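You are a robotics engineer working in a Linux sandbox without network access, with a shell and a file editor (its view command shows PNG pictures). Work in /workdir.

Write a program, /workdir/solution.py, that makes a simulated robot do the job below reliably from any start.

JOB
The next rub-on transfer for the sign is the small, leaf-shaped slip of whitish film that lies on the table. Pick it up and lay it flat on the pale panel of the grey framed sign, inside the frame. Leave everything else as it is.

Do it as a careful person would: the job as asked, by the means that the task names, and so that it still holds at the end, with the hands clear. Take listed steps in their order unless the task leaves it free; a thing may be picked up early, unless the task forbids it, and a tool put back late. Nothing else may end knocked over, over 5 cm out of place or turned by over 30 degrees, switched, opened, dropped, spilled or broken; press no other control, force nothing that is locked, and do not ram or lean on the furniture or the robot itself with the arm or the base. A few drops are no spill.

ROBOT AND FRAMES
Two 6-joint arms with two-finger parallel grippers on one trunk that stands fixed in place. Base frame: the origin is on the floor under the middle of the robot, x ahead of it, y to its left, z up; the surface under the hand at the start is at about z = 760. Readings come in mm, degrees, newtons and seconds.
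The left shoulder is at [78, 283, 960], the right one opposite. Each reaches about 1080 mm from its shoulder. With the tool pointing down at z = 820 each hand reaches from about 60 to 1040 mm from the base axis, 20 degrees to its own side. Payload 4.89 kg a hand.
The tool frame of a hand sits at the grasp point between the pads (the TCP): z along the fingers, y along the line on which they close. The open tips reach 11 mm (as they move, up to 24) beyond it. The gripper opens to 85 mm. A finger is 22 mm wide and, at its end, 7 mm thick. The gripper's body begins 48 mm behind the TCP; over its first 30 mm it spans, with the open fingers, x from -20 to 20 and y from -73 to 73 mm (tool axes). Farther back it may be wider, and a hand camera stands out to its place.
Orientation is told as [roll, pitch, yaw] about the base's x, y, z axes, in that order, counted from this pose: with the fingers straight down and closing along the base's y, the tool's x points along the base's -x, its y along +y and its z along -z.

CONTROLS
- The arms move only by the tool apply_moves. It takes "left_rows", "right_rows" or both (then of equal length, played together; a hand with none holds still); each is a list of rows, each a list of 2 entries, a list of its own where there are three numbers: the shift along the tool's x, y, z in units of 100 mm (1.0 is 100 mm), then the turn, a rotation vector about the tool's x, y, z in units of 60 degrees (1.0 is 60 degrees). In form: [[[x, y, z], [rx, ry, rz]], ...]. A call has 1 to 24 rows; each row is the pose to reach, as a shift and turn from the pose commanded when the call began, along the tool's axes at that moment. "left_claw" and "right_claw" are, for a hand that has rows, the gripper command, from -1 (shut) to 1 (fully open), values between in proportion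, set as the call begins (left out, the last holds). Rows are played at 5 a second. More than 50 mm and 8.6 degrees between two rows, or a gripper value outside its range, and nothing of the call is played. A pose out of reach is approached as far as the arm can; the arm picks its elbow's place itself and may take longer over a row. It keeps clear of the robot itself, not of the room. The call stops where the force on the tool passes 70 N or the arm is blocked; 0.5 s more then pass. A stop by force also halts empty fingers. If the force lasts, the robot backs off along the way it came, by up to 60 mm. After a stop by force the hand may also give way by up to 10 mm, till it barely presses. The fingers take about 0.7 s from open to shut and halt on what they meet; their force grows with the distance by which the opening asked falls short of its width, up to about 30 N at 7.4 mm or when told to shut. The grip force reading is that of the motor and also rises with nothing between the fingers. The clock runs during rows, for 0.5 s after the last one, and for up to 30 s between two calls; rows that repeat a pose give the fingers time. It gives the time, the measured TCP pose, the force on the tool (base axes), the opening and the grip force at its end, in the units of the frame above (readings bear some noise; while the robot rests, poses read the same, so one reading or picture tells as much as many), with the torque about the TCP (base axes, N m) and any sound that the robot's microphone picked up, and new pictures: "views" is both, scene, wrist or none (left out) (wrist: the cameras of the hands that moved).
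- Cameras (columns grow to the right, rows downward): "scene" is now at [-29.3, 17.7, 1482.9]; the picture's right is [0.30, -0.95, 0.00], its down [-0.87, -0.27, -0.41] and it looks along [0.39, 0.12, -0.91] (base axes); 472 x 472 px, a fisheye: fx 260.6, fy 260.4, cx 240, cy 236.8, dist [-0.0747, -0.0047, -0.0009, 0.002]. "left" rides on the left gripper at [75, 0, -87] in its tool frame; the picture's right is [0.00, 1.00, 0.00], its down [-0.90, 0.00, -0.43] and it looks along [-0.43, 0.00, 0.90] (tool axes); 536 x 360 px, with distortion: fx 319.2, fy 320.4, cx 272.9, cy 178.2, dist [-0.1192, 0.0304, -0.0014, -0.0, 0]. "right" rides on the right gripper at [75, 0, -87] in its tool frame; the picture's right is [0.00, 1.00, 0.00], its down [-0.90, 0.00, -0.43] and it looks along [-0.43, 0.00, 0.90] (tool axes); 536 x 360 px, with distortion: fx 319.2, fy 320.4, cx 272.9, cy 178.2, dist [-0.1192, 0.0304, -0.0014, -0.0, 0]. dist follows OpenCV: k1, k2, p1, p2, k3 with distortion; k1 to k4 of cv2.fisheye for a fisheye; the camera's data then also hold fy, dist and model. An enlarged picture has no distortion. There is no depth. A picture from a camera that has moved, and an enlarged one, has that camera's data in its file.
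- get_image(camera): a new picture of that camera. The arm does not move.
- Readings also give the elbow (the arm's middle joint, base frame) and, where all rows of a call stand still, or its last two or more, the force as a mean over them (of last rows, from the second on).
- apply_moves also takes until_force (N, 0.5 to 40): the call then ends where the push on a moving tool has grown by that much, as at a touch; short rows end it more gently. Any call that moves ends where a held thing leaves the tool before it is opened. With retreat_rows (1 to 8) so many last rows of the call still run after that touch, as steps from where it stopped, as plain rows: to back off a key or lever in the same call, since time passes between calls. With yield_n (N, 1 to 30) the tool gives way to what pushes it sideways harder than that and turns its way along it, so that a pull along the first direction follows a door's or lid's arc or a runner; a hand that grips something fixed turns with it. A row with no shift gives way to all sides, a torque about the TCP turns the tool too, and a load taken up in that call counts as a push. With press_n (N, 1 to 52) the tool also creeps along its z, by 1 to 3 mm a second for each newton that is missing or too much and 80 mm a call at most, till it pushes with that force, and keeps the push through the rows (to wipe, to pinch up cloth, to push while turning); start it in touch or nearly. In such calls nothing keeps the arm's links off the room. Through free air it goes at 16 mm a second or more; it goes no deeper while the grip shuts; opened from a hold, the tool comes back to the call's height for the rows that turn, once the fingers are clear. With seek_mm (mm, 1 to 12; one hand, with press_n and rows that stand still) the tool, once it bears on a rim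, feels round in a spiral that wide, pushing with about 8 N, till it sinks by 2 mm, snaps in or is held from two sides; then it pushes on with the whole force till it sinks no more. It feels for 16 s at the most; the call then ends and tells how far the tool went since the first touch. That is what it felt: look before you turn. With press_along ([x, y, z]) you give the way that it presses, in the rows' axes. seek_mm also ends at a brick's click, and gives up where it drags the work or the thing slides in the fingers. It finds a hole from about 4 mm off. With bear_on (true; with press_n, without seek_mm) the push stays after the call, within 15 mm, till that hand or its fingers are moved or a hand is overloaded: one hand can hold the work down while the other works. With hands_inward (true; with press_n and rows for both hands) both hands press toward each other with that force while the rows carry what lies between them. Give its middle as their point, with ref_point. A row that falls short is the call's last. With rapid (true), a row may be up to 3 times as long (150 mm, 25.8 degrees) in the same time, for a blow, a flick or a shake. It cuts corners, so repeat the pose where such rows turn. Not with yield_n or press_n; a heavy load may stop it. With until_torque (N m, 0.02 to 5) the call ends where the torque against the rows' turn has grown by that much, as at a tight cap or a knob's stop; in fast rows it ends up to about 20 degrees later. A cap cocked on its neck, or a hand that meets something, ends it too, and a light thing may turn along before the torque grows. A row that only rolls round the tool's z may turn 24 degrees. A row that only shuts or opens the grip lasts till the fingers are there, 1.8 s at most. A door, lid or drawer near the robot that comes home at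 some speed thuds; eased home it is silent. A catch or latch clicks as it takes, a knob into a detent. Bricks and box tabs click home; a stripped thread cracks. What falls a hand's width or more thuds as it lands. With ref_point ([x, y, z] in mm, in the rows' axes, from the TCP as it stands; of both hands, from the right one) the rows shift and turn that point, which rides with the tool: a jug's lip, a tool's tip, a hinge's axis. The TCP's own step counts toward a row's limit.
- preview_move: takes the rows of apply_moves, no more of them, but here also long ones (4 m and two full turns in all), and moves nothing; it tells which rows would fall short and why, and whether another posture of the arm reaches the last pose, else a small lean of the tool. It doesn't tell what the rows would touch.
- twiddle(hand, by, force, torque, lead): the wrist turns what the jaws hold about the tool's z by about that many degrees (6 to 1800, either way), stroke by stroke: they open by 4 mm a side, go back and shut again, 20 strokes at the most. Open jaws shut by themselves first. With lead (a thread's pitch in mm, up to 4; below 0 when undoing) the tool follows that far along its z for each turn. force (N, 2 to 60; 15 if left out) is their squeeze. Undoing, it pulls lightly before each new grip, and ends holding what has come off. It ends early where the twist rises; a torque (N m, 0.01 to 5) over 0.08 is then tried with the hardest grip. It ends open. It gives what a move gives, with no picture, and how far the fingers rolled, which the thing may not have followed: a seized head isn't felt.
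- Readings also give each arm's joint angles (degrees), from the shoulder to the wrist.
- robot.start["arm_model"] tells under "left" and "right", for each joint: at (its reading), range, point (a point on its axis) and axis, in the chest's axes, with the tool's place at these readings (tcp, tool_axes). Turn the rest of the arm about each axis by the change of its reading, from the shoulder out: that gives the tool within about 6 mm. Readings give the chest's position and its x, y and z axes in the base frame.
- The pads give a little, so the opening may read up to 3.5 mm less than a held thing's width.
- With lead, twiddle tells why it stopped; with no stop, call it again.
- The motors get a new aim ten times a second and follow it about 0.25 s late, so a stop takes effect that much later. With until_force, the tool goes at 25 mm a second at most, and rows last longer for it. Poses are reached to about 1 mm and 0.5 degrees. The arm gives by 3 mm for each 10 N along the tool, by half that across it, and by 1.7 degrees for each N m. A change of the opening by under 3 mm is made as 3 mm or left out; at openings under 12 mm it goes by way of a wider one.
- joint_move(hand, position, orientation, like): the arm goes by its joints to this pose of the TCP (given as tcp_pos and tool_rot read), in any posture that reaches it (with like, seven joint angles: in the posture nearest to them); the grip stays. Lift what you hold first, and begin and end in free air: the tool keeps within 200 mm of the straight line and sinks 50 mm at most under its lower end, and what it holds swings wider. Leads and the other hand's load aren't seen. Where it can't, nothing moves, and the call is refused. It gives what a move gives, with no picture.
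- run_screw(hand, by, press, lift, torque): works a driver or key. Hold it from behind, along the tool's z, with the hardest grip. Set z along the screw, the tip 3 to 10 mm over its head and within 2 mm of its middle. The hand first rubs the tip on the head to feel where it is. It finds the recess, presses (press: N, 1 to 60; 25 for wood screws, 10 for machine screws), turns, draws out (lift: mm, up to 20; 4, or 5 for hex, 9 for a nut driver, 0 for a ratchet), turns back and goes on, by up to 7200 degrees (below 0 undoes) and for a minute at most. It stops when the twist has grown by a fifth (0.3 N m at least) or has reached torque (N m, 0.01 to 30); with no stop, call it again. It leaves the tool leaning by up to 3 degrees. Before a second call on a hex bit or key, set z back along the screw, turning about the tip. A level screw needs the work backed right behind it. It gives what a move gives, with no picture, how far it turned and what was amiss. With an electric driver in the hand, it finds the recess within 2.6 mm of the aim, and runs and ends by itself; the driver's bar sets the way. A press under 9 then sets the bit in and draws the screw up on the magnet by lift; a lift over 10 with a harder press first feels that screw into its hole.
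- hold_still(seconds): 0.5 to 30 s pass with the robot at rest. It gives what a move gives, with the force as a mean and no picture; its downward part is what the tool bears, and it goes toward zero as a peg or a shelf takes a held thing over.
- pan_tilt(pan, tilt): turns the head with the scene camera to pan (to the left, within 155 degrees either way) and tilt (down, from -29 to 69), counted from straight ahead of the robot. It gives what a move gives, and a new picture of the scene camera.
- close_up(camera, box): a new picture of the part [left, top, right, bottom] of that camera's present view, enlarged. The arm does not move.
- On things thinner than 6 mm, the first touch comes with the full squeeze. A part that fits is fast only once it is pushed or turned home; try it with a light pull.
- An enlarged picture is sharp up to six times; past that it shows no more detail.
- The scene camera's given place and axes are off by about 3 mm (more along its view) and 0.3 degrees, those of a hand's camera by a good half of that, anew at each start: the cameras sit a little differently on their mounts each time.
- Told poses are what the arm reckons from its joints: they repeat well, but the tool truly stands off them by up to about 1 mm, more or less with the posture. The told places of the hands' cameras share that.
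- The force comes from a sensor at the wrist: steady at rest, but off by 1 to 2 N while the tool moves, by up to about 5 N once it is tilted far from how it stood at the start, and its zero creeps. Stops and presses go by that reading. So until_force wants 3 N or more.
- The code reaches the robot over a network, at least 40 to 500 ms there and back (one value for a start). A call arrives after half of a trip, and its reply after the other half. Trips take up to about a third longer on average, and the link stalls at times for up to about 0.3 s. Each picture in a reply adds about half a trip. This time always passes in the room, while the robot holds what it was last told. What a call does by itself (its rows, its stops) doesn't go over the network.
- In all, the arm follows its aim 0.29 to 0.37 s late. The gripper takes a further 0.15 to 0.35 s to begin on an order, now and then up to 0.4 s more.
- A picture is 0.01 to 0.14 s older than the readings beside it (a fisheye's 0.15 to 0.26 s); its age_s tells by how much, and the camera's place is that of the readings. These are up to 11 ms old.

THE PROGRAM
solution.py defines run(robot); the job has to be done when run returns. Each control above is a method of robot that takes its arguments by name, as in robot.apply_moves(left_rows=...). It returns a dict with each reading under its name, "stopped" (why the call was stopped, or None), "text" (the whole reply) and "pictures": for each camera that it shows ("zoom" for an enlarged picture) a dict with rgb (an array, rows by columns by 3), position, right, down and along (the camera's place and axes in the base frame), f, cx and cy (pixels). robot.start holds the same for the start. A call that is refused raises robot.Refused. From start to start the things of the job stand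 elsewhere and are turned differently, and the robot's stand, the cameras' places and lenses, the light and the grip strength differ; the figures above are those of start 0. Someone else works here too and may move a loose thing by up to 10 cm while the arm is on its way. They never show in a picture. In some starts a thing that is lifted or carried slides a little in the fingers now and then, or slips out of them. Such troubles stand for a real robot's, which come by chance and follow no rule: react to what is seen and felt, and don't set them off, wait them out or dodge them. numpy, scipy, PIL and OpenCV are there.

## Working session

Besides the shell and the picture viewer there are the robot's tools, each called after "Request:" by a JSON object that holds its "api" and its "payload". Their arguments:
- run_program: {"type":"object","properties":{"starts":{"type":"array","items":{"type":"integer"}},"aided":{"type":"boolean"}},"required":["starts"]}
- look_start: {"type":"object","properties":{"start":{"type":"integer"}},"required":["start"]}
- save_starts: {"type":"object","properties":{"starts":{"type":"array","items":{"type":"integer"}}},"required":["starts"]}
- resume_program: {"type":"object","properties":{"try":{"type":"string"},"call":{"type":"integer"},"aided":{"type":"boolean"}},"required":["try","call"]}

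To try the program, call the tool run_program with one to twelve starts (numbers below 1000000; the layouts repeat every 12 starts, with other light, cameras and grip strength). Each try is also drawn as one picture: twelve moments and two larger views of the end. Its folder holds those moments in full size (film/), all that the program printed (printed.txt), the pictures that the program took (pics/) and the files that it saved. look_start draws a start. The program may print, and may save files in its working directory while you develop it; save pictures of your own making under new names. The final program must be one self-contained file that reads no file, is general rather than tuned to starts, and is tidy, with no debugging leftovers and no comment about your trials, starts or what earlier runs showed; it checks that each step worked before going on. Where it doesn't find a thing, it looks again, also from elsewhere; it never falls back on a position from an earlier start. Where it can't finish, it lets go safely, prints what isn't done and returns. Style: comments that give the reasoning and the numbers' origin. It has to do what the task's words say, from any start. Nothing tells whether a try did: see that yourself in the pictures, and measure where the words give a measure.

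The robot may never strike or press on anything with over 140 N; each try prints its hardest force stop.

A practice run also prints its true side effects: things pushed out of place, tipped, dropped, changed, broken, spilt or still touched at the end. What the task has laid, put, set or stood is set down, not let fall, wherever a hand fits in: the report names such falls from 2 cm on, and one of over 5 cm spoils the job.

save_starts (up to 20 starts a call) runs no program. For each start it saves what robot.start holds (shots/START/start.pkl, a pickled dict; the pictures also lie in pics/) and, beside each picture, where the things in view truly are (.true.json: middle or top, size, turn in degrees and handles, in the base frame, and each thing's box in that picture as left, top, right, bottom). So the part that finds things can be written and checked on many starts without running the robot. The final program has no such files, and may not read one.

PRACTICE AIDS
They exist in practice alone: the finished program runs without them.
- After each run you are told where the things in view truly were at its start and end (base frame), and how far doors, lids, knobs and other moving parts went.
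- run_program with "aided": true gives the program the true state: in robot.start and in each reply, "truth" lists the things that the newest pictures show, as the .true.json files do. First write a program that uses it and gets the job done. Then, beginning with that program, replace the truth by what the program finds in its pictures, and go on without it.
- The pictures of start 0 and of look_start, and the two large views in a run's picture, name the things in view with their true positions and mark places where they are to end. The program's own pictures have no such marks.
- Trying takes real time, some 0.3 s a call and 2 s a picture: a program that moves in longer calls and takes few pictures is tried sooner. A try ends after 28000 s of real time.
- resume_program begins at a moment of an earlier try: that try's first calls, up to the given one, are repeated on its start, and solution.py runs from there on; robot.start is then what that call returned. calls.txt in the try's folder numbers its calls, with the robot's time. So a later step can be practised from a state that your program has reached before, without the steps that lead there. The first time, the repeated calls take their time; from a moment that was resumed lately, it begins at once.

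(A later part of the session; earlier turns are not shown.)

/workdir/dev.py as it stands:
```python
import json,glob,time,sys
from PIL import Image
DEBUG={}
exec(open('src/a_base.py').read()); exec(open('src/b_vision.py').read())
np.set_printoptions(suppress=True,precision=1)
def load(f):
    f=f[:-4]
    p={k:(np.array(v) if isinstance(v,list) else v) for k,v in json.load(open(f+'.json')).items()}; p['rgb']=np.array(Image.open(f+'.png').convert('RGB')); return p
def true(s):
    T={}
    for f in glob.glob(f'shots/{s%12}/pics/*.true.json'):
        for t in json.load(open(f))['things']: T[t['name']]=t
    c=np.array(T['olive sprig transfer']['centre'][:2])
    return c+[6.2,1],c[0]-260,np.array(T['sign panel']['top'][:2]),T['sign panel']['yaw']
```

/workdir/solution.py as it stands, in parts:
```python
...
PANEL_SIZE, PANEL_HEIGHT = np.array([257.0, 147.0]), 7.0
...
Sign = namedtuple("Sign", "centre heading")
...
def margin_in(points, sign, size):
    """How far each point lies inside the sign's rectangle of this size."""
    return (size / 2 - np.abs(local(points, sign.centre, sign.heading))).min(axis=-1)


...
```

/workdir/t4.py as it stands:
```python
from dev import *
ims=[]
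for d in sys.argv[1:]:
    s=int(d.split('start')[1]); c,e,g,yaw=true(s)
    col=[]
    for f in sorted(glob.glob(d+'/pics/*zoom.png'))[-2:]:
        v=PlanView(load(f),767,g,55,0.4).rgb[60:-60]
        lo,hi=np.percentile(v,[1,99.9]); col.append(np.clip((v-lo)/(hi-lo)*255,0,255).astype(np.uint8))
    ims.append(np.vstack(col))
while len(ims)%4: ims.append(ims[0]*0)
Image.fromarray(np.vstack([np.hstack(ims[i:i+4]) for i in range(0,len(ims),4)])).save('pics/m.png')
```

View /workdir/runs/035_start276008/film.png

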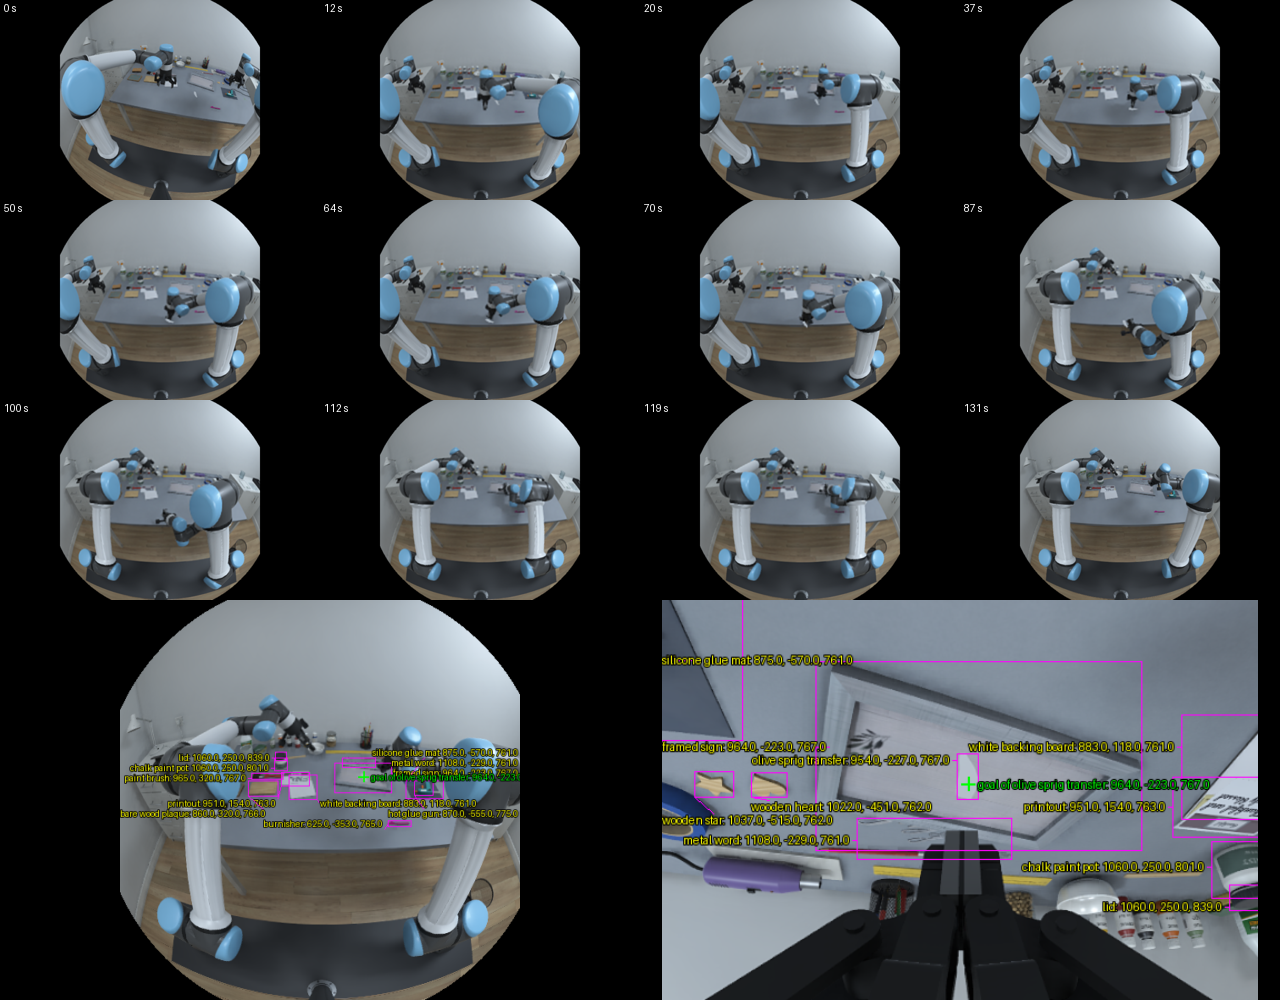

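View /workdir/pics/m.png

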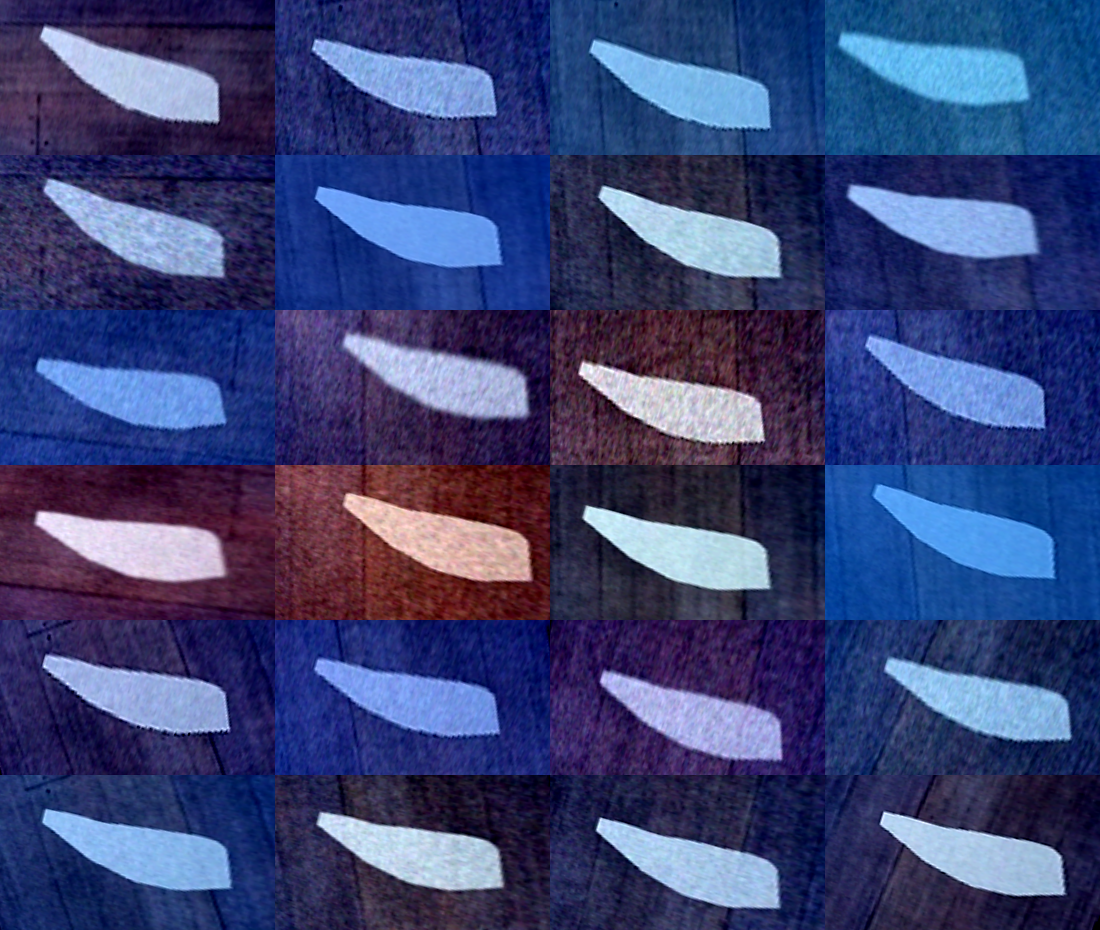

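```bash
cd /workdir && python3 - <<'EOF'
import numpy as np
from solution import *
# (start, panel centre, turn, slip corners) as reported at the end of each try
R=[(240000,(1019,-75),-94,[(1015,-63),(982,-94),(1049,-76),(1053,-57)]),
(312001,(983,-238),7,[(981,-225),(943,-251),(1013,-243),(1019,-225)]),
(48002,(984,-152),-91,[(978,-137),(944,-166),(1012,-152),(1017,-134)]),
(720003,(975,-181),-109,[(973,-170),(938,-199),(1006,-185),(1012,-167)]),
(156004,(1018,-47),-179,[(1013,-37),(982,-69),(1048,-49),(1051,-30)]),
(84005,(990,-131),-77,[(989,-115),(956,-145),(1023,-128),(1027,-109)]),
(960006,(1009,-138),114,[(1013,-126),(978,-156),(1047,-141),(1051,-123)]),
(432007,(1009,-121),90,[(1014,-112),(980,-142),(1048,-126),(1052,-108)]),
(276008,(964,-223),-100,[(955,-214),(918,-241),(987,-231),(994,-213)]),
(648009,(1021,-65),85,[(1017,-56),(985,-88),(1052,-69),(1056,-50)]),
(19210,(965,-156),-98,[(960,-146),(925,-175),(993,-161),(998,-143)]),
(804011,(971,-182),80,[(971,-172),(935,-200),(1004,-188),(1009,-170)])]
for s,c,t,k in R:
    print(s,s%12,round(float(margin_in(np.array(k,float),Sign(np.array(c,float),t),PANEL_SIZE).min()),1))
EOF
```

```text
240000 0 37.9
312001 1 60.4
48002 2 33.8
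720003 3 42.9
156004 4 52.1
84005 5 32.5
960006 6 29.0
432007 7 30.5
276008 8 31.3
648009 9 39.6
19210 10 36.5
804011 11 38.2
```

Request:
{"api": "run_program", "payload": {"starts": [577,3918,71263,99998,135791,246804,387419,465523,593117,678934,754321,999999]}}

```text
start 577: the program ran to its end; ended at 128 s after 54 calls; force stops 0; side effects: none; picture: runs/036_start577/film.png
truly, at the start (base frame, mm): olive sprig transfer middle [800.0, -100.0, 760.0], its own corners [[800.0, -87.0, 760.0], [764.0, -116.0, 760.0], [833.0, -102.0, 760.0], [838.0, -83.0, 760.0]], 100% lying open; sign panel top [983.0, -238.0, 767.0], turned 7.0 degrees; burnisher middle [675.0, -303.0, 765.0], turned -90.0 degrees; glue gun switch middle [885.0, -540.0, 792.0], slid to 0.0 (shut 0.0, open 8.0); hot glue gun middle [920.0, -505.0, 775.0], turned -90.0 degrees; glue gun trigger middle [920.0, -508.0, 775.0], slid to -0.0 (shut 0.0, open 12.0); white backing board middle [933.0, 168.0, 761.0], turned -77.0 degrees; silicone glue mat middle [925.0, -520.0, 761.0], turned -88.0 degrees; bare wood plaque middle [910.0, 370.0, 766.0], turned -87.0 degrees; printout middle [1001.0, 204.0, 763.0], its own corners [[941.0, 279.0, 763.0], [944.0, 127.0, 763.0], [1060.0, 129.0, 763.0], [1057.0, 281.0, 761.0]], 100% lying open
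truly, at the end (base frame, mm): olive sprig transfer middle [981.0, -239.0, 767.0], its own corners [[982.0, -226.0, 767.0], [945.0, -252.0, 767.0], [1014.0, -244.0, 767.0], [1020.0, -226.0, 767.0]], 100% lying open; sign panel top [983.0, -238.0, 767.0], turned 7.0 degrees; burnisher middle [675.0, -303.0, 765.0], turned -90.0 degrees; framed sign middle [983.0, -238.0, 768.0], turned 7.0 degrees; white backing board middle [933.0, 168.0, 761.0], turned -77.0 degrees; glue gun trigger middle [920.0, -508.0, 775.0], slid to -0.0 (shut 0.0, open 12.0); hot glue gun middle [920.0, -505.0, 775.0], turned -90.0 degrees; printout middle [1001.0, 204.0, 763.0], its own corners [[941.0, 279.0, 763.0], [944.0, 127.0, 763.0], [1060.0, 129.0, 763.0], [1057.0, 281.0, 761.0]], 100% lying open; silicone glue mat middle [925.0, -520.0, 761.0], turned -88.0 degrees; wooden heart middle [1072.0, -401.0, 762.0], turned -70.0 degrees; wooden star middle [1087.0, -466.0, 762.0], turned -98.0 degrees; lid middle [1110.0, 300.0, 839.0], turned -100.0 degrees; bare wood plaque middle [910.0, 370.0, 766.0], turned -87.0 degrees; chalk paint pot middle [1110.0, 300.0, 801.0], turned -100.0 degrees; metal word middle [1158.0, -179.0, 761.0], turned -114.0 degrees; paint brush middle [1015.0, 370.0, 767.0], turned 88.0 degrees
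truly, parts that move: glue gun switch slides from 0 (shut) to 8 (open) mm: 0 at the start, 0 to 0 on the way, 0 at the end; glue gun trigger slides from 0 (shut) to 12 (open) mm: -0 at the start, -0 to -0 on the way, -0 at the end; loaded glue stick slides from 0 (shut) to 50 (open) mm: 0 at the start, 0 to 0 on the way, 0 at the end
The transfer lies flat on the panel, inside the frame.

start 3918: the program ran to its end; ended at 111 s after 54 calls; force stops 0; side effects: none; picture: runs/036_start3918/film.png
truly, at the start (base frame, mm): olive sprig transfer middle [800.0, -50.0, 760.0], its own corners [[800.0, -37.0, 760.0], [764.0, -66.0, 760.0], [833.0, -52.0, 760.0], [838.0, -33.0, 760.0]], 100% lying open; sign panel top [1009.0, -138.0, 767.0], turned 114.0 degrees; burnisher middle [675.0, -253.0, 765.0], turned -90.0 degrees; bare wood plaque middle [910.0, 420.0, 766.0], turned -87.0 degrees; white backing board middle [933.0, 218.0, 761.0], turned -77.0 degrees; printout middle [1001.0, 254.0, 763.0], its own corners [[941.0, 329.0, 763.0], [944.0, 177.0, 763.0], [1060.0, 179.0, 763.0], [1057.0, 331.0, 761.0]], 100% lying open; paint brush middle [1015.0, 420.0, 767.0], turned 88.0 degrees; old wood plaque middle [900.0, 615.0, 766.0], turned -94.0 degrees; glue gun switch middle [885.0, -490.0, 792.0], slid to 0.0 (shut 0.0, open 8.0); hot glue gun middle [920.0, -455.0, 775.0], turned -90.0 degrees; framed sign middle [1009.0, -138.0, 768.0], turned 114.0 degrees; silicone glue mat middle [925.0, -470.0, 761.0], turned -88.0 degrees; loaded glue stick middle [885.0, -523.0, 776.0], slid to 0.0 (shut 0.0, open 50.0); lid middle [1110.0, 350.0, 839.0], turned -100.0 degrees
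truly, at the end (base frame, mm): olive sprig transfer middle [1011.0, -133.0, 767.0], its own corners [[1010.0, -120.0, 767.0], [976.0, -150.0, 767.0], [1044.0, -134.0, 767.0], [1048.0, -116.0, 767.0]], 100% lying open; sign panel top [1009.0, -138.0, 767.0], turned 114.0 degrees; burnisher middle [675.0, -253.0, 765.0], turned -90.0 degrees; framed sign middle [1009.0, -138.0, 768.0], turned 114.0 degrees; white backing board middle [933.0, 218.0, 761.0], turned -77.0 degrees; printout middle [1001.0, 254.0, 763.0], its own corners [[941.0, 329.0, 763.0], [944.0, 177.0, 763.0], [1060.0, 179.0, 763.0], [1057.0, 331.0, 761.0]], 100% lying open; glue gun trigger middle [920.0, -458.0, 775.0], slid to -0.0 (shut 0.0, open 12.0); lid middle [1110.0, 350.0, 839.0], turned -100.0 degrees; hot glue gun middle [920.0, -455.0, 775.0], turned -90.0 degrees; wooden heart middle [1072.0, -351.0, 762.0], turned -70.0 degrees; silicone glue mat middle [925.0, -470.0, 761.0], turned -88.0 degrees; chalk paint pot middle [1110.0, 350.0, 801.0], turned -100.0 degrees; bare wood plaque middle [910.0, 420.0, 766.0], turned -87.0 degrees; metal word middle [1158.0, -129.0, 761.0], turned -114.0 degrees; wooden star middle [1087.0, -416.0, 762.0], turned -98.0 degrees; paint brush middle [1015.0, 420.0, 767.0], turned 88.0 degrees
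truly, parts that move: glue gun switch slides from 0 (shut) to 8 (open) mm: 0 at the start, 0 to 0 on the way, 0 at the end; loaded glue stick slides from 0 (shut) to 50 (open) mm: 0 at the start, 0 to 0 on the way, 0 at the end; glue gun trigger slides from 0 (shut) to 12 (open) mm: -0 at the start, -0 to -0 on the way, -0 at the end
The transfer lies flat on the panel, inside the frame.

start 71263: the program ran to its end; ended at 109 s after 55 calls; force stops 0; side effects: none; picture: runs/036_start71263/film.png
truly, at the start (base frame, mm): olive sprig transfer middle [750.0, -50.0, 760.0], its own corners [[750.0, -37.0, 760.0], [714.0, -66.0, 760.0], [783.0, -52.0, 760.0], [788.0, -33.0, 760.0]], 100% lying open; sign panel top [1009.0, -121.0, 767.0], turned 90.0 degrees; burnisher middle [625.0, -253.0, 765.0], turned -90.0 degrees; white backing board middle [883.0, 218.0, 761.0], turned -77.0 degrees; bare wood plaque middle [860.0, 420.0, 766.0], turned -87.0 degrees; hot glue gun middle [870.0, -455.0, 775.0], turned -90.0 degrees; loaded glue stick middle [835.0, -523.0, 776.0], slid to 0.0 (shut 0.0, open 50.0); silicone glue mat middle [875.0, -470.0, 761.0], turned -88.0 degrees
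truly, at the end (base frame, mm): olive sprig transfer middle [1006.0, -128.0, 767.0], its own corners [[1005.0, -114.0, 767.0], [973.0, -146.0, 767.0], [1039.0, -128.0, 767.0], [1043.0, -109.0, 767.0]], 100% lying open; sign panel top [1009.0, -121.0, 767.0], turned 90.0 degrees; framed sign middle [1009.0, -121.0, 768.0], turned 90.0 degrees; white backing board middle [883.0, 218.0, 761.0], turned -77.0 degrees; printout middle [951.0, 254.0, 763.0], its own corners [[891.0, 329.0, 763.0], [894.0, 177.0, 763.0], [1010.0, 179.0, 763.0], [1007.0, 331.0, 761.0]], 100% lying open; burnisher middle [625.0, -253.0, 765.0], turned -90.0 degrees; lid middle [1060.0, 350.0, 839.0], turned -100.0 degrees; wooden heart middle [1022.0, -351.0, 762.0], turned -70.0 degrees; glue gun trigger middle [870.0, -458.0, 775.0], slid to -0.0 (shut 0.0, open 12.0); chalk paint pot middle [1060.0, 350.0, 801.0], turned -100.0 degrees; hot glue gun middle [870.0, -455.0, 775.0], turned -90.0 degrees; metal word middle [1108.0, -129.0, 760.0], turned -114.0 degrees; silicone glue mat middle [875.0, -470.0, 761.0], turned -88.0 degrees; wooden star middle [1037.0, -416.0, 762.0], turned -98.0 degrees; bare wood plaque middle [860.0, 420.0, 766.0], turned -87.0 degrees; paint brush middle [965.0, 420.0, 767.0], turned 88.0 degrees
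truly, parts that move: loaded glue stick slides from 0 (shut) to 50 (open) mm: 0 at the start, 0 to 0 on the way, 0 at the end; glue gun switch slides from 0 (shut) to 8 (open) mm: 0 at the start, 0 to 0 on the way, 0 at the end; glue gun trigger slides from 0 (shut) to 12 (open) mm: -0 at the start, -0 to -0 on the way, -0 at the end
The transfer lies flat on the panel, inside the frame.

start 99998: the program ran to its end; ended at 121 s after 54 calls; force stops 0; side effects: none; picture: runs/036_start99998/film.png
truly, at the start (base frame, mm): olive sprig transfer middle [750.0, -150.0, 760.0], its own corners [[750.0, -137.0, 760.0], [714.0, -166.0, 760.0], [783.0, -152.0, 760.0], [788.0, -133.0, 760.0]], 100% lying open; sign panel top [984.0, -152.0, 767.0], turned -91.0 degrees; burnisher middle [625.0, -353.0, 765.0], turned -90.0 degrees; glue gun switch middle [835.0, -590.0, 792.0], slid to 0.0 (shut 0.0, open 8.0); glue gun trigger middle [870.0, -558.0, 775.0], slid to -0.0 (shut 0.0, open 12.0); hot glue gun middle [870.0, -555.0, 775.0], turned -90.0 degrees; bare wood plaque middle [860.0, 320.0, 766.0], turned -87.0 degrees; silicone glue mat middle [875.0, -570.0, 761.0], turned -88.0 degrees; loaded glue stick middle [835.0, -623.0, 776.0], slid to 0.0 (shut 0.0, open 50.0); white backing board middle [883.0, 118.0, 761.0], turned -77.0 degrees; wooden heart middle [1022.0, -451.0, 762.0], turned -70.0 degrees; framed sign middle [984.0, -152.0, 768.0], turned -91.0 degrees; printout middle [951.0, 154.0, 763.0], its own corners [[891.0, 229.0, 763.0], [894.0, 77.0, 763.0], [1010.0, 79.0, 763.0], [1007.0, 231.0, 761.0]], 100% lying open; paint brush middle [965.0, 320.0, 767.0], turned 88.0 degrees; wooden star middle [1037.0, -516.0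, 762.0], turned -98.0 degrees; old wood plaque middle [850.0, 515.0, 766.0], turned -94.0 degrees
truly, at the end (base frame, mm): olive sprig transfer middle [981.0, -157.0, 767.0], its own corners [[980.0, -144.0, 767.0], [945.0, -173.0, 767.0], [1014.0, -159.0, 767.0], [1019.0, -141.0, 767.0]], 100% lying open; sign panel top [984.0, -152.0, 767.0], turned -91.0 degrees; white backing board middle [883.0, 118.0, 761.0], turned -77.0 degrees; framed sign middle [984.0, -152.0, 768.0], turned -91.0 degrees; printout middle [951.0, 154.0, 763.0], its own corners [[891.0, 229.0, 763.0], [894.0, 77.0, 763.0], [1010.0, 79.0, 763.0], [1007.0, 231.0, 761.0]], 100% lying open; lid middle [1060.0, 250.0, 839.0], turned -100.0 degrees; burnisher middle [625.0, -353.0, 765.0], turned -90.0 degrees; chalk paint pot middle [1060.0, 250.0, 801.0], turned -100.0 degrees; bare wood plaque middle [860.0, 320.0, 766.0], turned -87.0 degrees; paint brush middle [965.0, 320.0, 767.0], turned 88.0 degrees; metal word middle [1108.0, -229.0, 761.0], turned -114.0 degrees; brush rinsing jar middle [1080.0, 370.0, 812.0], turned -90.0 degrees; wooden heart middle [1022.0, -451.0, 762.0], turned -70.0 degrees; craft stick middle [1165.0, 185.0, 761.0], turned -78.0 degrees; glue gun trigger middle [870.0, -558.0, 775.0], slid to -0.0 (shut 0.0, open 12.0); hot glue gun middle [870.0, -555.0, 775.0], turned -90.0 degrees
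truly, parts that move: glue gun switch slides from 0 (shut) to 8 (open) mm: 0 at the start, 0 to 0 on the way, 0 at the end; glue gun trigger slides from 0 (shut) to 12 (open) mm: -0 at the start, -0 to -0 on the way, -0 at the end; loaded glue stick slides from 0 (shut) to 50 (open) mm: 0 at the start, 0 to 0 on the way, 0 at the end
The transfer lies flat on the panel, inside the frame.

start 135791: the program ran to its end; ended at 105 s after 54 calls; force stops 0; side effects: none; picture: runs/036_start135791/film.png
truly, at the start (base frame, mm): olive sprig transfer middle [800.0, -150.0, 760.0], its own corners [[800.0, -137.0, 760.0], [764.0, -166.0, 760.0], [833.0, -152.0, 760.0], [838.0, -133.0, 760.0]], 100% lying open; sign panel top [971.0, -182.0, 766.0], turned 80.0 degrees; burnisher middle [675.0, -353.0, 765.0], turned -90.0 degrees; framed sign middle [971.0, -182.0, 767.0], turned 80.0 degrees
truly, at the end (base frame, mm): olive sprig transfer middle [975.0, -180.0, 767.0], its own corners [[974.0, -167.0, 767.0], [939.0, -195.0, 767.0], [1008.0, -182.0, 767.0], [1013.0, -164.0, 767.0]], 100% lying open; sign panel top [971.0, -182.0, 766.0], turned 80.0 degrees; burnisher middle [675.0, -353.0, 765.0], turned -90.0 degrees; framed sign middle [971.0, -182.0, 767.0], turned 80.0 degrees; white backing board middle [933.0, 118.0, 761.0], turned -77.0 degrees; printout middle [1001.0, 154.0, 763.0], its own corners [[941.0, 229.0, 763.0], [944.0, 77.0, 763.0], [1060.0, 79.0, 763.0], [1057.0, 231.0, 761.0]], 100% lying open; lid middle [1110.0, 250.0, 839.0], turned -100.0 degrees; bare wood plaque middle [910.0, 320.0, 766.0], turned -87.0 degrees; chalk paint pot middle [1110.0, 250.0, 801.0], turned -100.0 degrees; paint brush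 middle [1015.0, 320.0, 767.0], turned 88.0 degrees; glue gun trigger middle [920.0, -558.0, 775.0], slid to -0.0 (shut 0.0, open 12.0); hot glue gun middle [920.0, -555.0, 775.0], turned -90.0 degrees; wooden heart middle [1072.0, -451.0, 762.0], turned -70.0 degrees; silicone glue mat middle [925.0, -570.0, 761.0], turned -88.0 degrees; metal word middle [1158.0, -229.0, 760.0], turned -114.0 degrees; brush rinsing jar middle [1130.0, 370.0, 812.0], turned -90.0 degrees
truly, parts that move: glue gun switch slides from 0 (shut) to 8 (open) mm: 0 at the start, 0 to 0 on the way, 0 at the end; loaded glue stick slides from 0 (shut) to 50 (open) mm: 0 at the start, 0 to 0 on the way, 0 at the end; glue gun trigger slides from 0 (shut) to 12 (open) mm: -0 at the start, -0 to -0 on the way, -0 at the end
The transfer lies flat on the panel, inside the frame.

start 246804: the program ran to its end; ended at 111 s after 54 calls; force stops 0; side effects: none; picture: runs/036_start246804/film.png
truly, at the start (base frame, mm): olive sprig transfer middle [800.0, -100.0, 760.0], its own corners [[800.0, -87.0, 760.0], [764.0, -116.0, 760.0], [833.0, -102.0, 760.0], [838.0, -83.0, 760.0]], 100% lying open; sign panel top [1019.0, -75.0, 767.0], turned -94.0 degrees; burnisher middle [675.0, -303.0, 765.0], turned -90.0 degrees; white backing board middle [933.0, 168.0, 761.0], turned -77.0 degrees; bare wood plaque middle [910.0, 370.0, 766.0], turned -87.0 degrees; hot glue gun middle [920.0, -505.0, 775.0], turned -90.0 degrees; glue gun trigger middle [920.0, -508.0, 775.0], slid to -0.0 (shut 0.0, open 12.0); silicone glue mat middle [925.0, -520.0, 761.0], turned -88.0 degrees; printout middle [1001.0, 204.0, 763.0], its own corners [[941.0, 279.0, 763.0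], [944.0, 127.0, 763.0], [1060.0, 129.0, 763.0], [1057.0, 281.0, 761.0]], 100% lying open
truly, at the end (base frame, mm): olive sprig transfer middle [1013.0, -74.0, 767.0], its own corners [[1012.0, -60.0, 767.0], [979.0, -92.0, 767.0], [1046.0, -73.0, 767.0], [1050.0, -55.0, 767.0]], 100% lying open; sign panel top [1019.0, -75.0, 767.0], turned -94.0 degrees; white backing board middle [933.0, 168.0, 761.0], turned -77.0 degrees; framed sign middle [1019.0, -75.0, 767.0], turned -94.0 degrees; printout middle [1001.0, 204.0, 763.0], its own corners [[941.0, 279.0, 763.0], [944.0, 127.0, 763.0], [1060.0, 129.0, 763.0], [1057.0, 281.0, 761.0]], 100% lying open; lid middle [1110.0, 300.0, 839.0], turned -100.0 degrees; burnisher middle [675.0, -303.0, 765.0], turned -90.0 degrees; bare wood plaque middle [910.0, 370.0, 766.0], turned -87.0 degrees; chalk paint pot middle [1110.0, 300.0, 801.0], turned -100.0 degrees; paint brush middle [1015.0, 370.0, 767.0], turned 88.0 degrees; metal word middle [1158.0, -179.0, 761.0], turned -114.0 degrees; brush rinsing jar middle [1130.0, 420.0, 812.0], turned -90.0 degrees; wooden heart middle [1072.0, -401.0, 762.0], turned -70.0 degrees; craft stick middle [1215.0, 235.0, 761.0], turned -78.0 degrees; glue gun trigger middle [920.0, -508.0, 775.0], slid to -0.0 (shut 0.0, open 12.0); hot glue gun middle [920.0, -505.0, 775.0], turned -90.0 degrees
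truly, parts that move: glue gun trigger slides from 0 (shut) to 12 (open) mm: -0 at the start, -0 to -0 on the way, -0 at the end; glue gun switch slides from 0 (shut) to 8 (open) mm: 0 at the start, 0 to 0 on the way, 0 at the end; loaded glue stick slides from 0 (shut) to 50 (open) mm: 0 at the start, 0 to 0 on the way, 0 at the end
The transfer lies flat on the panel, inside the frame.

start 387419: the program ran to its end; ended at 110 s after 54 calls; force stops 0; side effects: none; picture: runs/036_start387419/film.png
truly, at the start (base frame, mm): olive sprig transfer middle [800.0, -150.0, 760.0], its own corners [[800.0, -137.0, 760.0], [764.0, -166.0, 760.0], [833.0, -152.0, 760.0], [838.0, -133.0, 760.0]], 100% lying open; sign panel top [971.0, -182.0, 766.0], turned 80.0 degrees; burnisher middle [675.0, -353.0, 765.0], turned -90.0 degrees
truly, at the end (base frame, mm): olive sprig transfer middle [972.0, -186.0, 767.0], its own corners [[972.0, -173.0, 767.0], [936.0, -201.0, 767.0], [1005.0, -189.0, 767.0], [1010.0, -171.0, 767.0]], 100% lying open; sign panel top [971.0, -182.0, 766.0], turned 80.0 degrees; burnisher middle [675.0, -353.0, 765.0], turned -90.0 degrees; framed sign middle [971.0, -182.0, 767.0], turned 80.0 degrees; white backing board middle [933.0, 118.0, 761.0], turned -77.0 degrees; printout middle [1001.0, 154.0, 763.0], its own corners [[941.0, 229.0, 763.0], [944.0, 77.0, 763.0], [1060.0, 79.0, 763.0], [1057.0, 231.0, 761.0]], 100% lying open; lid middle [1110.0, 250.0, 839.0], turned -100.0 degrees; bare wood plaque middle [910.0, 320.0, 766.0], turned -87.0 degrees; chalk paint pot middle [1110.0, 250.0, 801.0], turned -100.0 degrees; paint brush middle [1015.0, 320.0, 767.0], turned 88.0 degrees; glue gun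 trigger middle [920.0, -558.0, 775.0], slid to -0.0 (shut 0.0, open 12.0); hot glue gun middle [920.0, -555.0, 775.0], turned -90.0 degrees; wooden heart middle [1072.0, -451.0, 762.0], turned -70.0 degrees; silicone glue mat middle [925.0, -570.0, 761.0], turned -88.0 degrees; metal word middle [1158.0, -229.0, 760.0], turned -114.0 degrees; brush rinsing jar middle [1130.0, 370.0, 812.0], turned -90.0 degrees
truly, parts that move: glue gun switch slides from 0 (shut) to 8 (open) mm: 0 at the start, 0 to 0 on the way, 0 at the end; glue gun trigger slides from 0 (shut) to 12 (open) mm: -0 at the start, -0 to -0 on the way, -0 at the end
The transfer lies flat on the panel, inside the frame.

start 465523: the program ran to its end; ended at 120 s after 54 calls; force stops 0; side effects: none; picture: runs/036_start465523/film.png
truly, at the start (base frame, mm): olive sprig transfer middle [750.0, -50.0, 760.0], its own corners [[750.0, -37.0, 760.0], [714.0, -66.0, 760.0], [783.0, -52.0, 760.0], [788.0, -33.0, 760.0]], 100% lying open; sign panel top [1009.0, -121.0, 767.0], turned 90.0 degrees; burnisher middle [625.0, -253.0, 765.0], turned -90.0 degrees; glue gun switch middle [835.0, -490.0, 792.0], slid to 0.0 (shut 0.0, open 8.0); glue gun trigger middle [870.0, -458.0, 775.0], slid to -0.0 (shut 0.0, open 12.0); hot glue gun middle [870.0, -455.0, 775.0], turned -90.0 degrees; bare wood plaque middle [860.0, 420.0, 766.0], turned -87.0 degrees; white backing board middle [883.0, 218.0, 761.0], turned -77.0 degrees; silicone glue mat middle [875.0, -470.0, 761.0], turned -88.0 degrees; loaded glue stick middle [835.0, -523.0, 776.0], slid to 0.0 (shut 0.0, open 50.0); framed sign middle [1009.0, -121.0, 768.0], turned 90.0 degrees; printout middle [951.0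, 254.0, 763.0], its own corners [[891.0, 329.0, 763.0], [894.0, 177.0, 763.0], [1010.0, 179.0, 763.0], [1007.0, 331.0, 761.0]], 100% lying open; wooden heart middle [1022.0, -351.0, 762.0], turned -70.0 degrees
truly, at the end (base frame, mm): olive sprig transfer middle [1004.0, -121.0, 767.0], its own corners [[1004.0, -108.0, 767.0], [970.0, -138.0, 767.0], [1038.0, -122.0, 767.0], [1042.0, -104.0, 767.0]], 100% lying open; sign panel top [1009.0, -121.0, 767.0], turned 90.0 degrees; framed sign middle [1009.0, -121.0, 768.0], turned 90.0 degrees; white backing board middle [883.0, 218.0, 761.0], turned -77.0 degrees; printout middle [951.0, 254.0, 763.0], its own corners [[891.0, 329.0, 763.0], [894.0, 177.0, 763.0], [1010.0, 179.0, 763.0], [1007.0, 331.0, 761.0]], 100% lying open; burnisher middle [625.0, -253.0, 765.0], turned -90.0 degrees; lid middle [1060.0, 350.0, 839.0], turned -100.0 degrees; wooden heart middle [1022.0, -351.0, 762.0], turned -70.0 degrees; chalk paint pot middle [1060.0, 350.0, 801.0], turned -100.0 degrees; glue gun trigger middle [870.0, -458.0, 775.0], slid to -0.0 (shut 0.0, open 12.0); metal word middle [1108.0, -129.0, 760.0], turned -114.0 degrees; hot glue gun middle [870.0, -455.0, 775.0], turned -90.0 degrees; silicone glue mat middle [875.0, -470.0, 761.0], turned -88.0 degrees; bare wood plaque middle [860.0, 420.0, 766.0], turned -87.0 degrees; paint brush middle [965.0, 420.0, 767.0], turned 88.0 degrees; wooden star middle [1037.0, -416.0, 762.0], turned -98.0 degrees
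truly, parts that move: glue gun switch slides from 0 (shut) to 8 (open) mm: 0 at the start, 0 to 0 on the way, 0 at the end; glue gun trigger slides from 0 (shut) to 12 (open) mm: -0 at the start, -0 to -0 on the way, -0 at the end; loaded glue stick slides from 0 (shut) to 50 (open) mm: 0 at the start, 0 to 0 on the way, 0 at the end
The transfer lies flat on the panel, inside the frame.

start 593117: the program ran to its end; ended at 114 s after 54 calls; force stops 0; side effects: none; picture: runs/036_start593117/film.png
truly, at the start (base frame, mm): olive sprig transfer middle [800.0, -100.0, 760.0], its own corners [[800.0, -87.0, 760.0], [764.0, -116.0, 760.0], [833.0, -102.0, 760.0], [838.0, -83.0, 760.0]], 100% lying open; sign panel top [990.0, -131.0, 767.0], turned -77.0 degrees; burnisher middle [675.0, -303.0, 765.0], turned -90.0 degrees; bare wood plaque middle [910.0, 370.0, 766.0], turned -87.0 degrees; white backing board middle [933.0, 168.0, 761.0], turned -77.0 degrees; printout middle [1001.0, 204.0, 763.0], its own corners [[941.0, 279.0, 763.0], [944.0, 127.0, 763.0], [1060.0, 129.0, 763.0], [1057.0, 281.0, 761.0]], 100% lying open; paint brush middle [1015.0, 370.0, 767.0], turned 88.0 degrees; old wood plaque middle [900.0, 565.0, 766.0], turned -94.0 degrees; lid middle [1110.0, 300.0, 839.0], turned -100.0 degrees; hot glue gun middle [920.0, -505.0, 775.0], turned -90.0 degrees; loaded glue stick middle [885.0, -573.0, 776.0], slid to 0.0 (shut 0.0, open 50.0); chalk paint pot middle [1110.0, 300.0, 801.0], turned -100.0 degrees
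truly, at the end (base frame, mm): olive sprig transfer middle [989.0, -136.0, 767.0], its own corners [[988.0, -123.0, 767.0], [955.0, -154.0, 767.0], [1022.0, -136.0, 767.0], [1026.0, -118.0, 767.0]], 100% lying open; sign panel top [990.0, -131.0, 767.0], turned -77.0 degrees; burnisher middle [675.0, -303.0, 765.0], turned -90.0 degrees; framed sign middle [990.0, -131.0, 768.0], turned -77.0 degrees; white backing board middle [933.0, 168.0, 761.0], turned -77.0 degrees; printout middle [1001.0, 204.0, 763.0], its own corners [[941.0, 279.0, 763.0], [944.0, 127.0, 763.0], [1060.0, 129.0, 763.0], [1057.0, 281.0, 761.0]], 100% lying open; lid middle [1110.0, 300.0, 839.0], turned -100.0 degrees; bare wood plaque middle [910.0, 370.0, 766.0], turned -87.0 degrees; chalk paint pot middle [1110.0, 300.0, 801.0], turned -100.0 degrees; paint brush middle [1015.0, 370.0, 767.0], turned 88.0 degrees; glue gun trigger middle [920.0, -508.0, 775.0], slid to -0.0 (shut 0.0, open 12.0); wooden heart middle [1072.0, -401.0, 762.0], turned -70.0 degrees; hot glue gun middle [920.0, -505.0, 775.0], turned -90.0 degrees; metal word middle [1158.0, -179.0, 761.0], turned -114.0 degrees; silicone glue mat middle [925.0, -520.0, 761.0], turned -88.0 degrees; brush rinsing jar middle [1130.0, 420.0, 812.0], turned -90.0 degrees
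truly, parts that move: loaded glue stick slides from 0 (shut) to 50 (open) mm: 0 at the start, 0 to 0 on the way, 0 at the end; glue gun switch slides from 0 (shut) to 8 (open) mm: 0 at the start, 0 to 0 on the way, 0 at the end; glue gun trigger slides from 0 (shut) to 12 (open) mm: -0 at the start, -0 to -0 on the way, -0 at the end
The transfer lies flat on the panel, inside the frame.

start 678934: the program ran to its end; ended at 109 s after 54 calls; force stops 0; side effects: none; picture: runs/036_start678934/film.png
truly, at the start (base frame, mm): olive sprig transfer middle [800.0, -100.0, 760.0], its own corners [[800.0, -87.0, 760.0], [764.0, -116.0, 760.0], [833.0, -102.0, 760.0], [838.0, -83.0, 760.0]], 100% lying open; sign panel top [965.0, -156.0, 766.0], turned -98.0 degrees; burnisher middle [675.0, -303.0, 765.0], turned -90.0 degrees; glue gun switch middle [885.0, -540.0, 792.0], slid to 0.0 (shut 0.0, open 8.0); hot glue gun middle [920.0, -505.0, 775.0], turned -90.0 degrees; glue gun trigger middle [920.0, -508.0, 775.0], slid to -0.0 (shut 0.0, open 12.0); silicone glue mat middle [925.0, -520.0, 761.0], turned -88.0 degrees
truly, at the end (base frame, mm): olive sprig transfer middle [965.0, -153.0, 767.0], its own corners [[965.0, -139.0, 767.0], [930.0, -169.0, 767.0], [998.0, -154.0, 767.0], [1003.0, -136.0, 767.0]], 100% lying open; sign panel top [965.0, -156.0, 766.0], turned -98.0 degrees; burnisher middle [675.0, -303.0, 765.0], turned -90.0 degrees; framed sign middle [965.0, -156.0, 767.0], turned -98.0 degrees; white backing board middle [933.0, 168.0, 761.0], turned -77.0 degrees; printout middle [1001.0, 204.0, 763.0], its own corners [[941.0, 279.0, 763.0], [944.0, 127.0, 763.0], [1060.0, 129.0, 763.0], [1057.0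, 281.0, 761.0]], 100% lying open; lid middle [1110.0, 300.0, 839.0], turned -100.0 degrees; bare wood plaque middle [910.0, 370.0, 766.0], turned -87.0 degrees; glue gun trigger middle [920.0, -508.0, 775.0], slid to -0.0 (shut 0.0, open 12.0); chalk paint pot middle [1110.0, 300.0, 801.0], turned -100.0 degrees; hot glue gun middle [920.0, -505.0, 775.0], turned -90.0 degrees; paint brush middle [1015.0, 370.0, 767.0], turned 88.0 degrees; silicone glue mat middle [925.0, -520.0, 761.0], turned -88.0 degrees; wooden heart middle [1072.0, -401.0, 762.0], turned -70.0 degrees; metal word middle [1158.0, -179.0, 760.0], turned -114.0 degrees; wooden star middle [1087.0, -466.0, 762.0], turned -98.0 degrees
truly, parts that move: glue gun switch slides from 0 (shut) to 8 (open) mm: 0 at the start, 0 to 0 on the way, 0 at the end; glue gun trigger slides from 0 (shut) to 12 (open) mm: -0 at the start, -0 to -0 on the way, -0 at the end; loaded glue stick slides from 0 (shut) to 50 (open) mm: 0 at the start, 0 to 0 on the way, 0 at the end
The transfer lies flat on the panel, inside the frame.

start 754321: the program ran to its end; ended at 105 s after 54 calls; force stops 0; side effects: none; picture: runs/036_start754321/film.png
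truly, at the start (base frame, mm): olive sprig transfer middle [800.0, -100.0, 760.0], its own corners [[800.0, -87.0, 760.0], [764.0, -116.0, 760.0], [833.0, -102.0, 760.0], [838.0, -83.0, 760.0]], 100% lying open; sign panel top [983.0, -238.0, 767.0], turned 7.0 degrees; burnisher middle [675.0, -303.0, 765.0], turned -90.0 degrees; white backing board middle [933.0, 168.0, 761.0], turned -77.0 degrees; bare wood plaque middle [910.0, 370.0, 766.0], turned -87.0 degrees; printout middle [1001.0, 204.0, 763.0], its own corners [[941.0, 279.0, 763.0], [944.0, 127.0, 763.0], [1060.0, 129.0, 763.0], [1057.0, 281.0, 761.0]], 100% lying open
truly, at the end (base frame, mm): olive sprig transfer middle [981.0, -234.0, 767.0], its own corners [[982.0, -220.0, 767.0], [945.0, -246.0, 767.0], [1014.0, -238.0, 767.0], [1021.0, -220.0, 767.0]], 100% lying open; sign panel top [983.0, -238.0, 767.0], turned 7.0 degrees; burnisher middle [675.0, -303.0, 765.0], turned -90.0 degrees; framed sign middle [983.0, -238.0, 768.0], turned 7.0 degrees; white backing board middle [933.0, 168.0, 761.0], turned -77.0 degrees; glue gun trigger middle [920.0, -508.0, 775.0], slid to -0.0 (shut 0.0, open 12.0); hot glue gun middle [920.0, -505.0, 775.0], turned -90.0 degrees; printout middle [1001.0, 204.0, 763.0], its own corners [[941.0, 279.0, 763.0], [944.0, 127.0, 763.0], [1060.0, 129.0, 763.0], [1057.0, 281.0, 761.0]], 100% lying open; silicone glue mat middle [925.0, -520.0, 761.0], turned -88.0 degrees; wooden heart middle [1072.0, -401.0, 762.0], turned -70.0 degrees; lid middle [1110.0, 300.0, 839.0], turned -100.0 degrees; wooden star middle [1087.0, -465.0, 762.0], turned -98.0 degrees; bare wood plaque middle [910.0, 370.0, 766.0], turned -87.0 degrees; chalk paint pot middle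 [1110.0, 300.0, 801.0], turned -100.0 degrees; metal word middle [1158.0, -179.0, 761.0], turned -114.0 degrees; paint brush middle [1015.0, 370.0, 767.0], turned 88.0 degrees
truly, parts that move: glue gun switch slides from 0 (shut) to 8 (open) mm: 0 at the start, 0 to 0 on the way, 0 at the end; loaded glue stick slides from 0 (shut) to 50 (open) mm: 0 at the start, 0 to 0 on the way, 0 at the end; glue gun trigger slides from 0 (shut) to 12 (open) mm: -0 at the start, -0 to -0 on the way, -0 at the end
The transfer lies flat on the panel, inside the frame.

start 999999: the program ran to its end; ended at 124 s after 54 calls; force stops 0; side effects: none; picture: runs/036_start999999/film.png
truly, at the start (base frame, mm): olive sprig transfer middle [750.0, -100.0, 760.0], its own corners [[750.0, -87.0, 760.0], [714.0, -116.0, 760.0], [783.0, -102.0, 760.0], [788.0, -83.0, 760.0]], 100% lying open; sign panel top [975.0, -181.0, 767.0], turned -109.0 degrees; burnisher middle [625.0, -303.0, 765.0], turned -90.0 degrees; glue gun switch middle [835.0, -540.0, 792.0], slid to 0.0 (shut 0.0, open 8.0); glue gun trigger middle [870.0, -508.0, 775.0], slid to -0.0 (shut 0.0, open 12.0); hot glue gun middle [870.0, -505.0, 775.0], turned -90.0 degrees; silicone glue mat middle [875.0, -520.0, 761.0], turned -88.0 degrees; loaded glue stick middle [835.0, -573.0, 776.0], slid to 0.0 (shut 0.0, open 50.0); wooden heart middle [1022.0, -401.0, 762.0], turned -70.0 degrees; framed sign middle [975.0, -181.0, 768.0], turned -109.0 degrees; wooden star middle [1037.0, -466.0, 762.0], turned -98.0 degrees; white backing board middle [883.0, 168.0, 761.0], turned -77.0 degrees
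truly, at the end (base frame, mm): olive sprig transfer middle [972.0, -178.0, 767.0], its own corners [[972.0, -165.0, 767.0], [937.0, -193.0, 767.0], [1005.0, -181.0, 767.0], [1011.0, -163.0, 767.0]], 100% lying open; sign panel top [975.0, -181.0, 767.0], turned -109.0 degrees; burnisher middle [625.0, -303.0, 765.0], turned -90.0 degrees; framed sign middle [975.0, -181.0, 768.0], turned -109.0 degrees; white backing board middle [883.0, 168.0, 761.0], turned -77.0 degrees; printout middle [951.0, 204.0, 763.0], its own corners [[891.0, 279.0, 763.0], [894.0, 127.0, 763.0], [1010.0, 129.0, 763.0], [1007.0, 281.0, 761.0]], 100% lying open; lid middle [1060.0, 300.0, 839.0], turned -100.0 degrees; glue gun trigger middle [870.0, -508.0, 775.0], slid to -0.0 (shut 0.0, open 12.0); wooden heart middle [1022.0, -401.0, 762.0], turned -70.0 degrees; hot glue gun middle [870.0, -505.0, 775.0], turned -90.0 degrees; chalk paint pot middle [1060.0, 300.0, 801.0], turned -100.0 degrees; silicone glue mat middle [875.0, -520.0, 761.0], turned -88.0 degrees; bare wood plaque middle [860.0, 370.0, 766.0], turned -87.0 degrees; metal word middle [1108.0, -179.0, 761.0], turned -114.0 degrees; paint brush middle [965.0, 370.0, 767.0], turned 88.0 degrees; wooden star middle [1037.0, -466.0, 762.0], turned -98.0 degrees
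truly, parts that move: glue gun switch slides from 0 (shut) to 8 (open) mm: 0 at the start, 0 to 0 on the way, 0 at the end; glue gun trigger slides from 0 (shut) to 12 (open) mm: -0 at the start, -0 to -0 on the way, -0 at the end; loaded glue stick slides from 0 (shut) to 50 (open) mm: 0 at the start, 0 to 0 on the way, 0 at the end
The transfer lies flat on the panel, inside the frame.
```

```bash
cd /workdir && python3 t4.py runs/036_start* && md5sum solution.py runs/036_start577/solution.py runs/035_start240000/solution.py; grep -nE "open\(|truth|pickle|imwrite|\.save" solution.py
```

```text
7bd2f36c8005404aca2b4cfd4f7d2a20  solution.py
7bd2f36c8005404aca2b4cfd4f7d2a20  runs/036_start577/solution.py
7bd2f36c8005404aca2b4cfd4f7d2a20  runs/035_start240000/solution.py
```

View /workdir/pics/m.png

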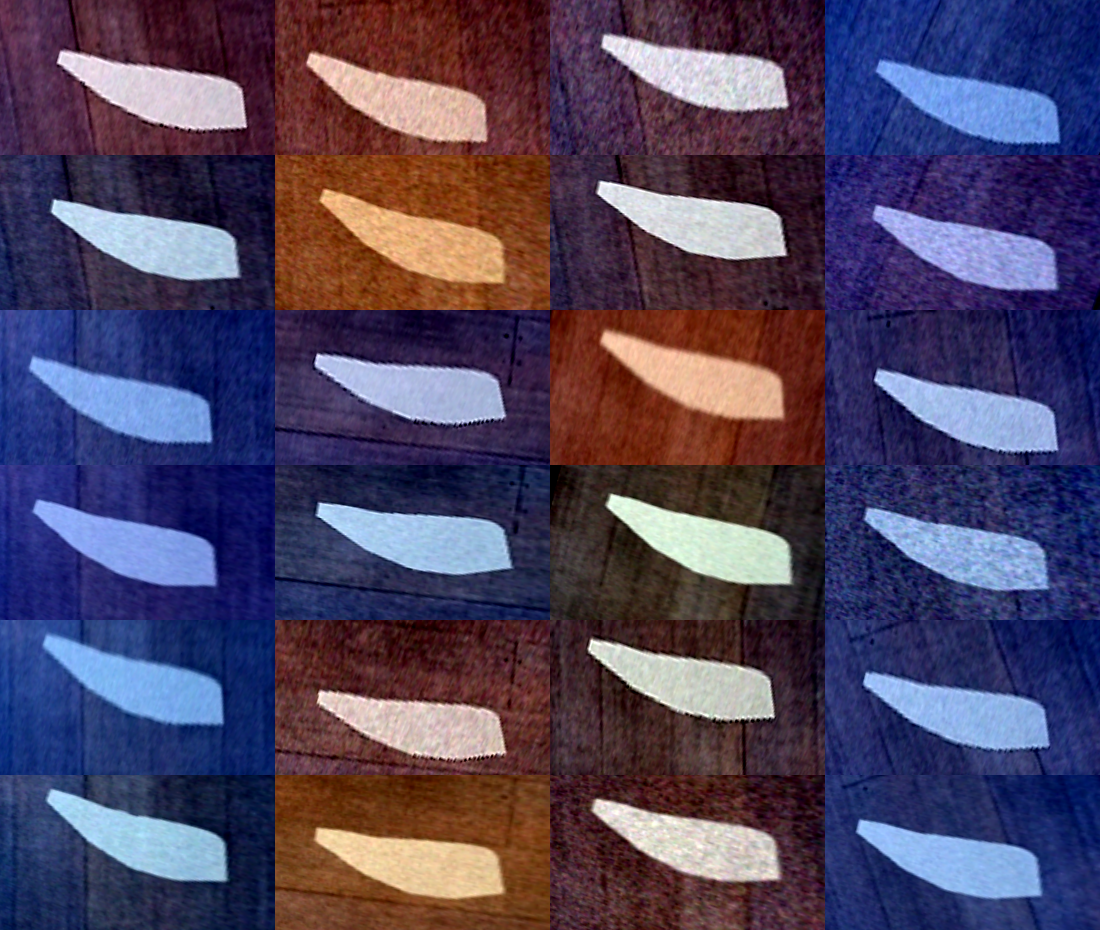

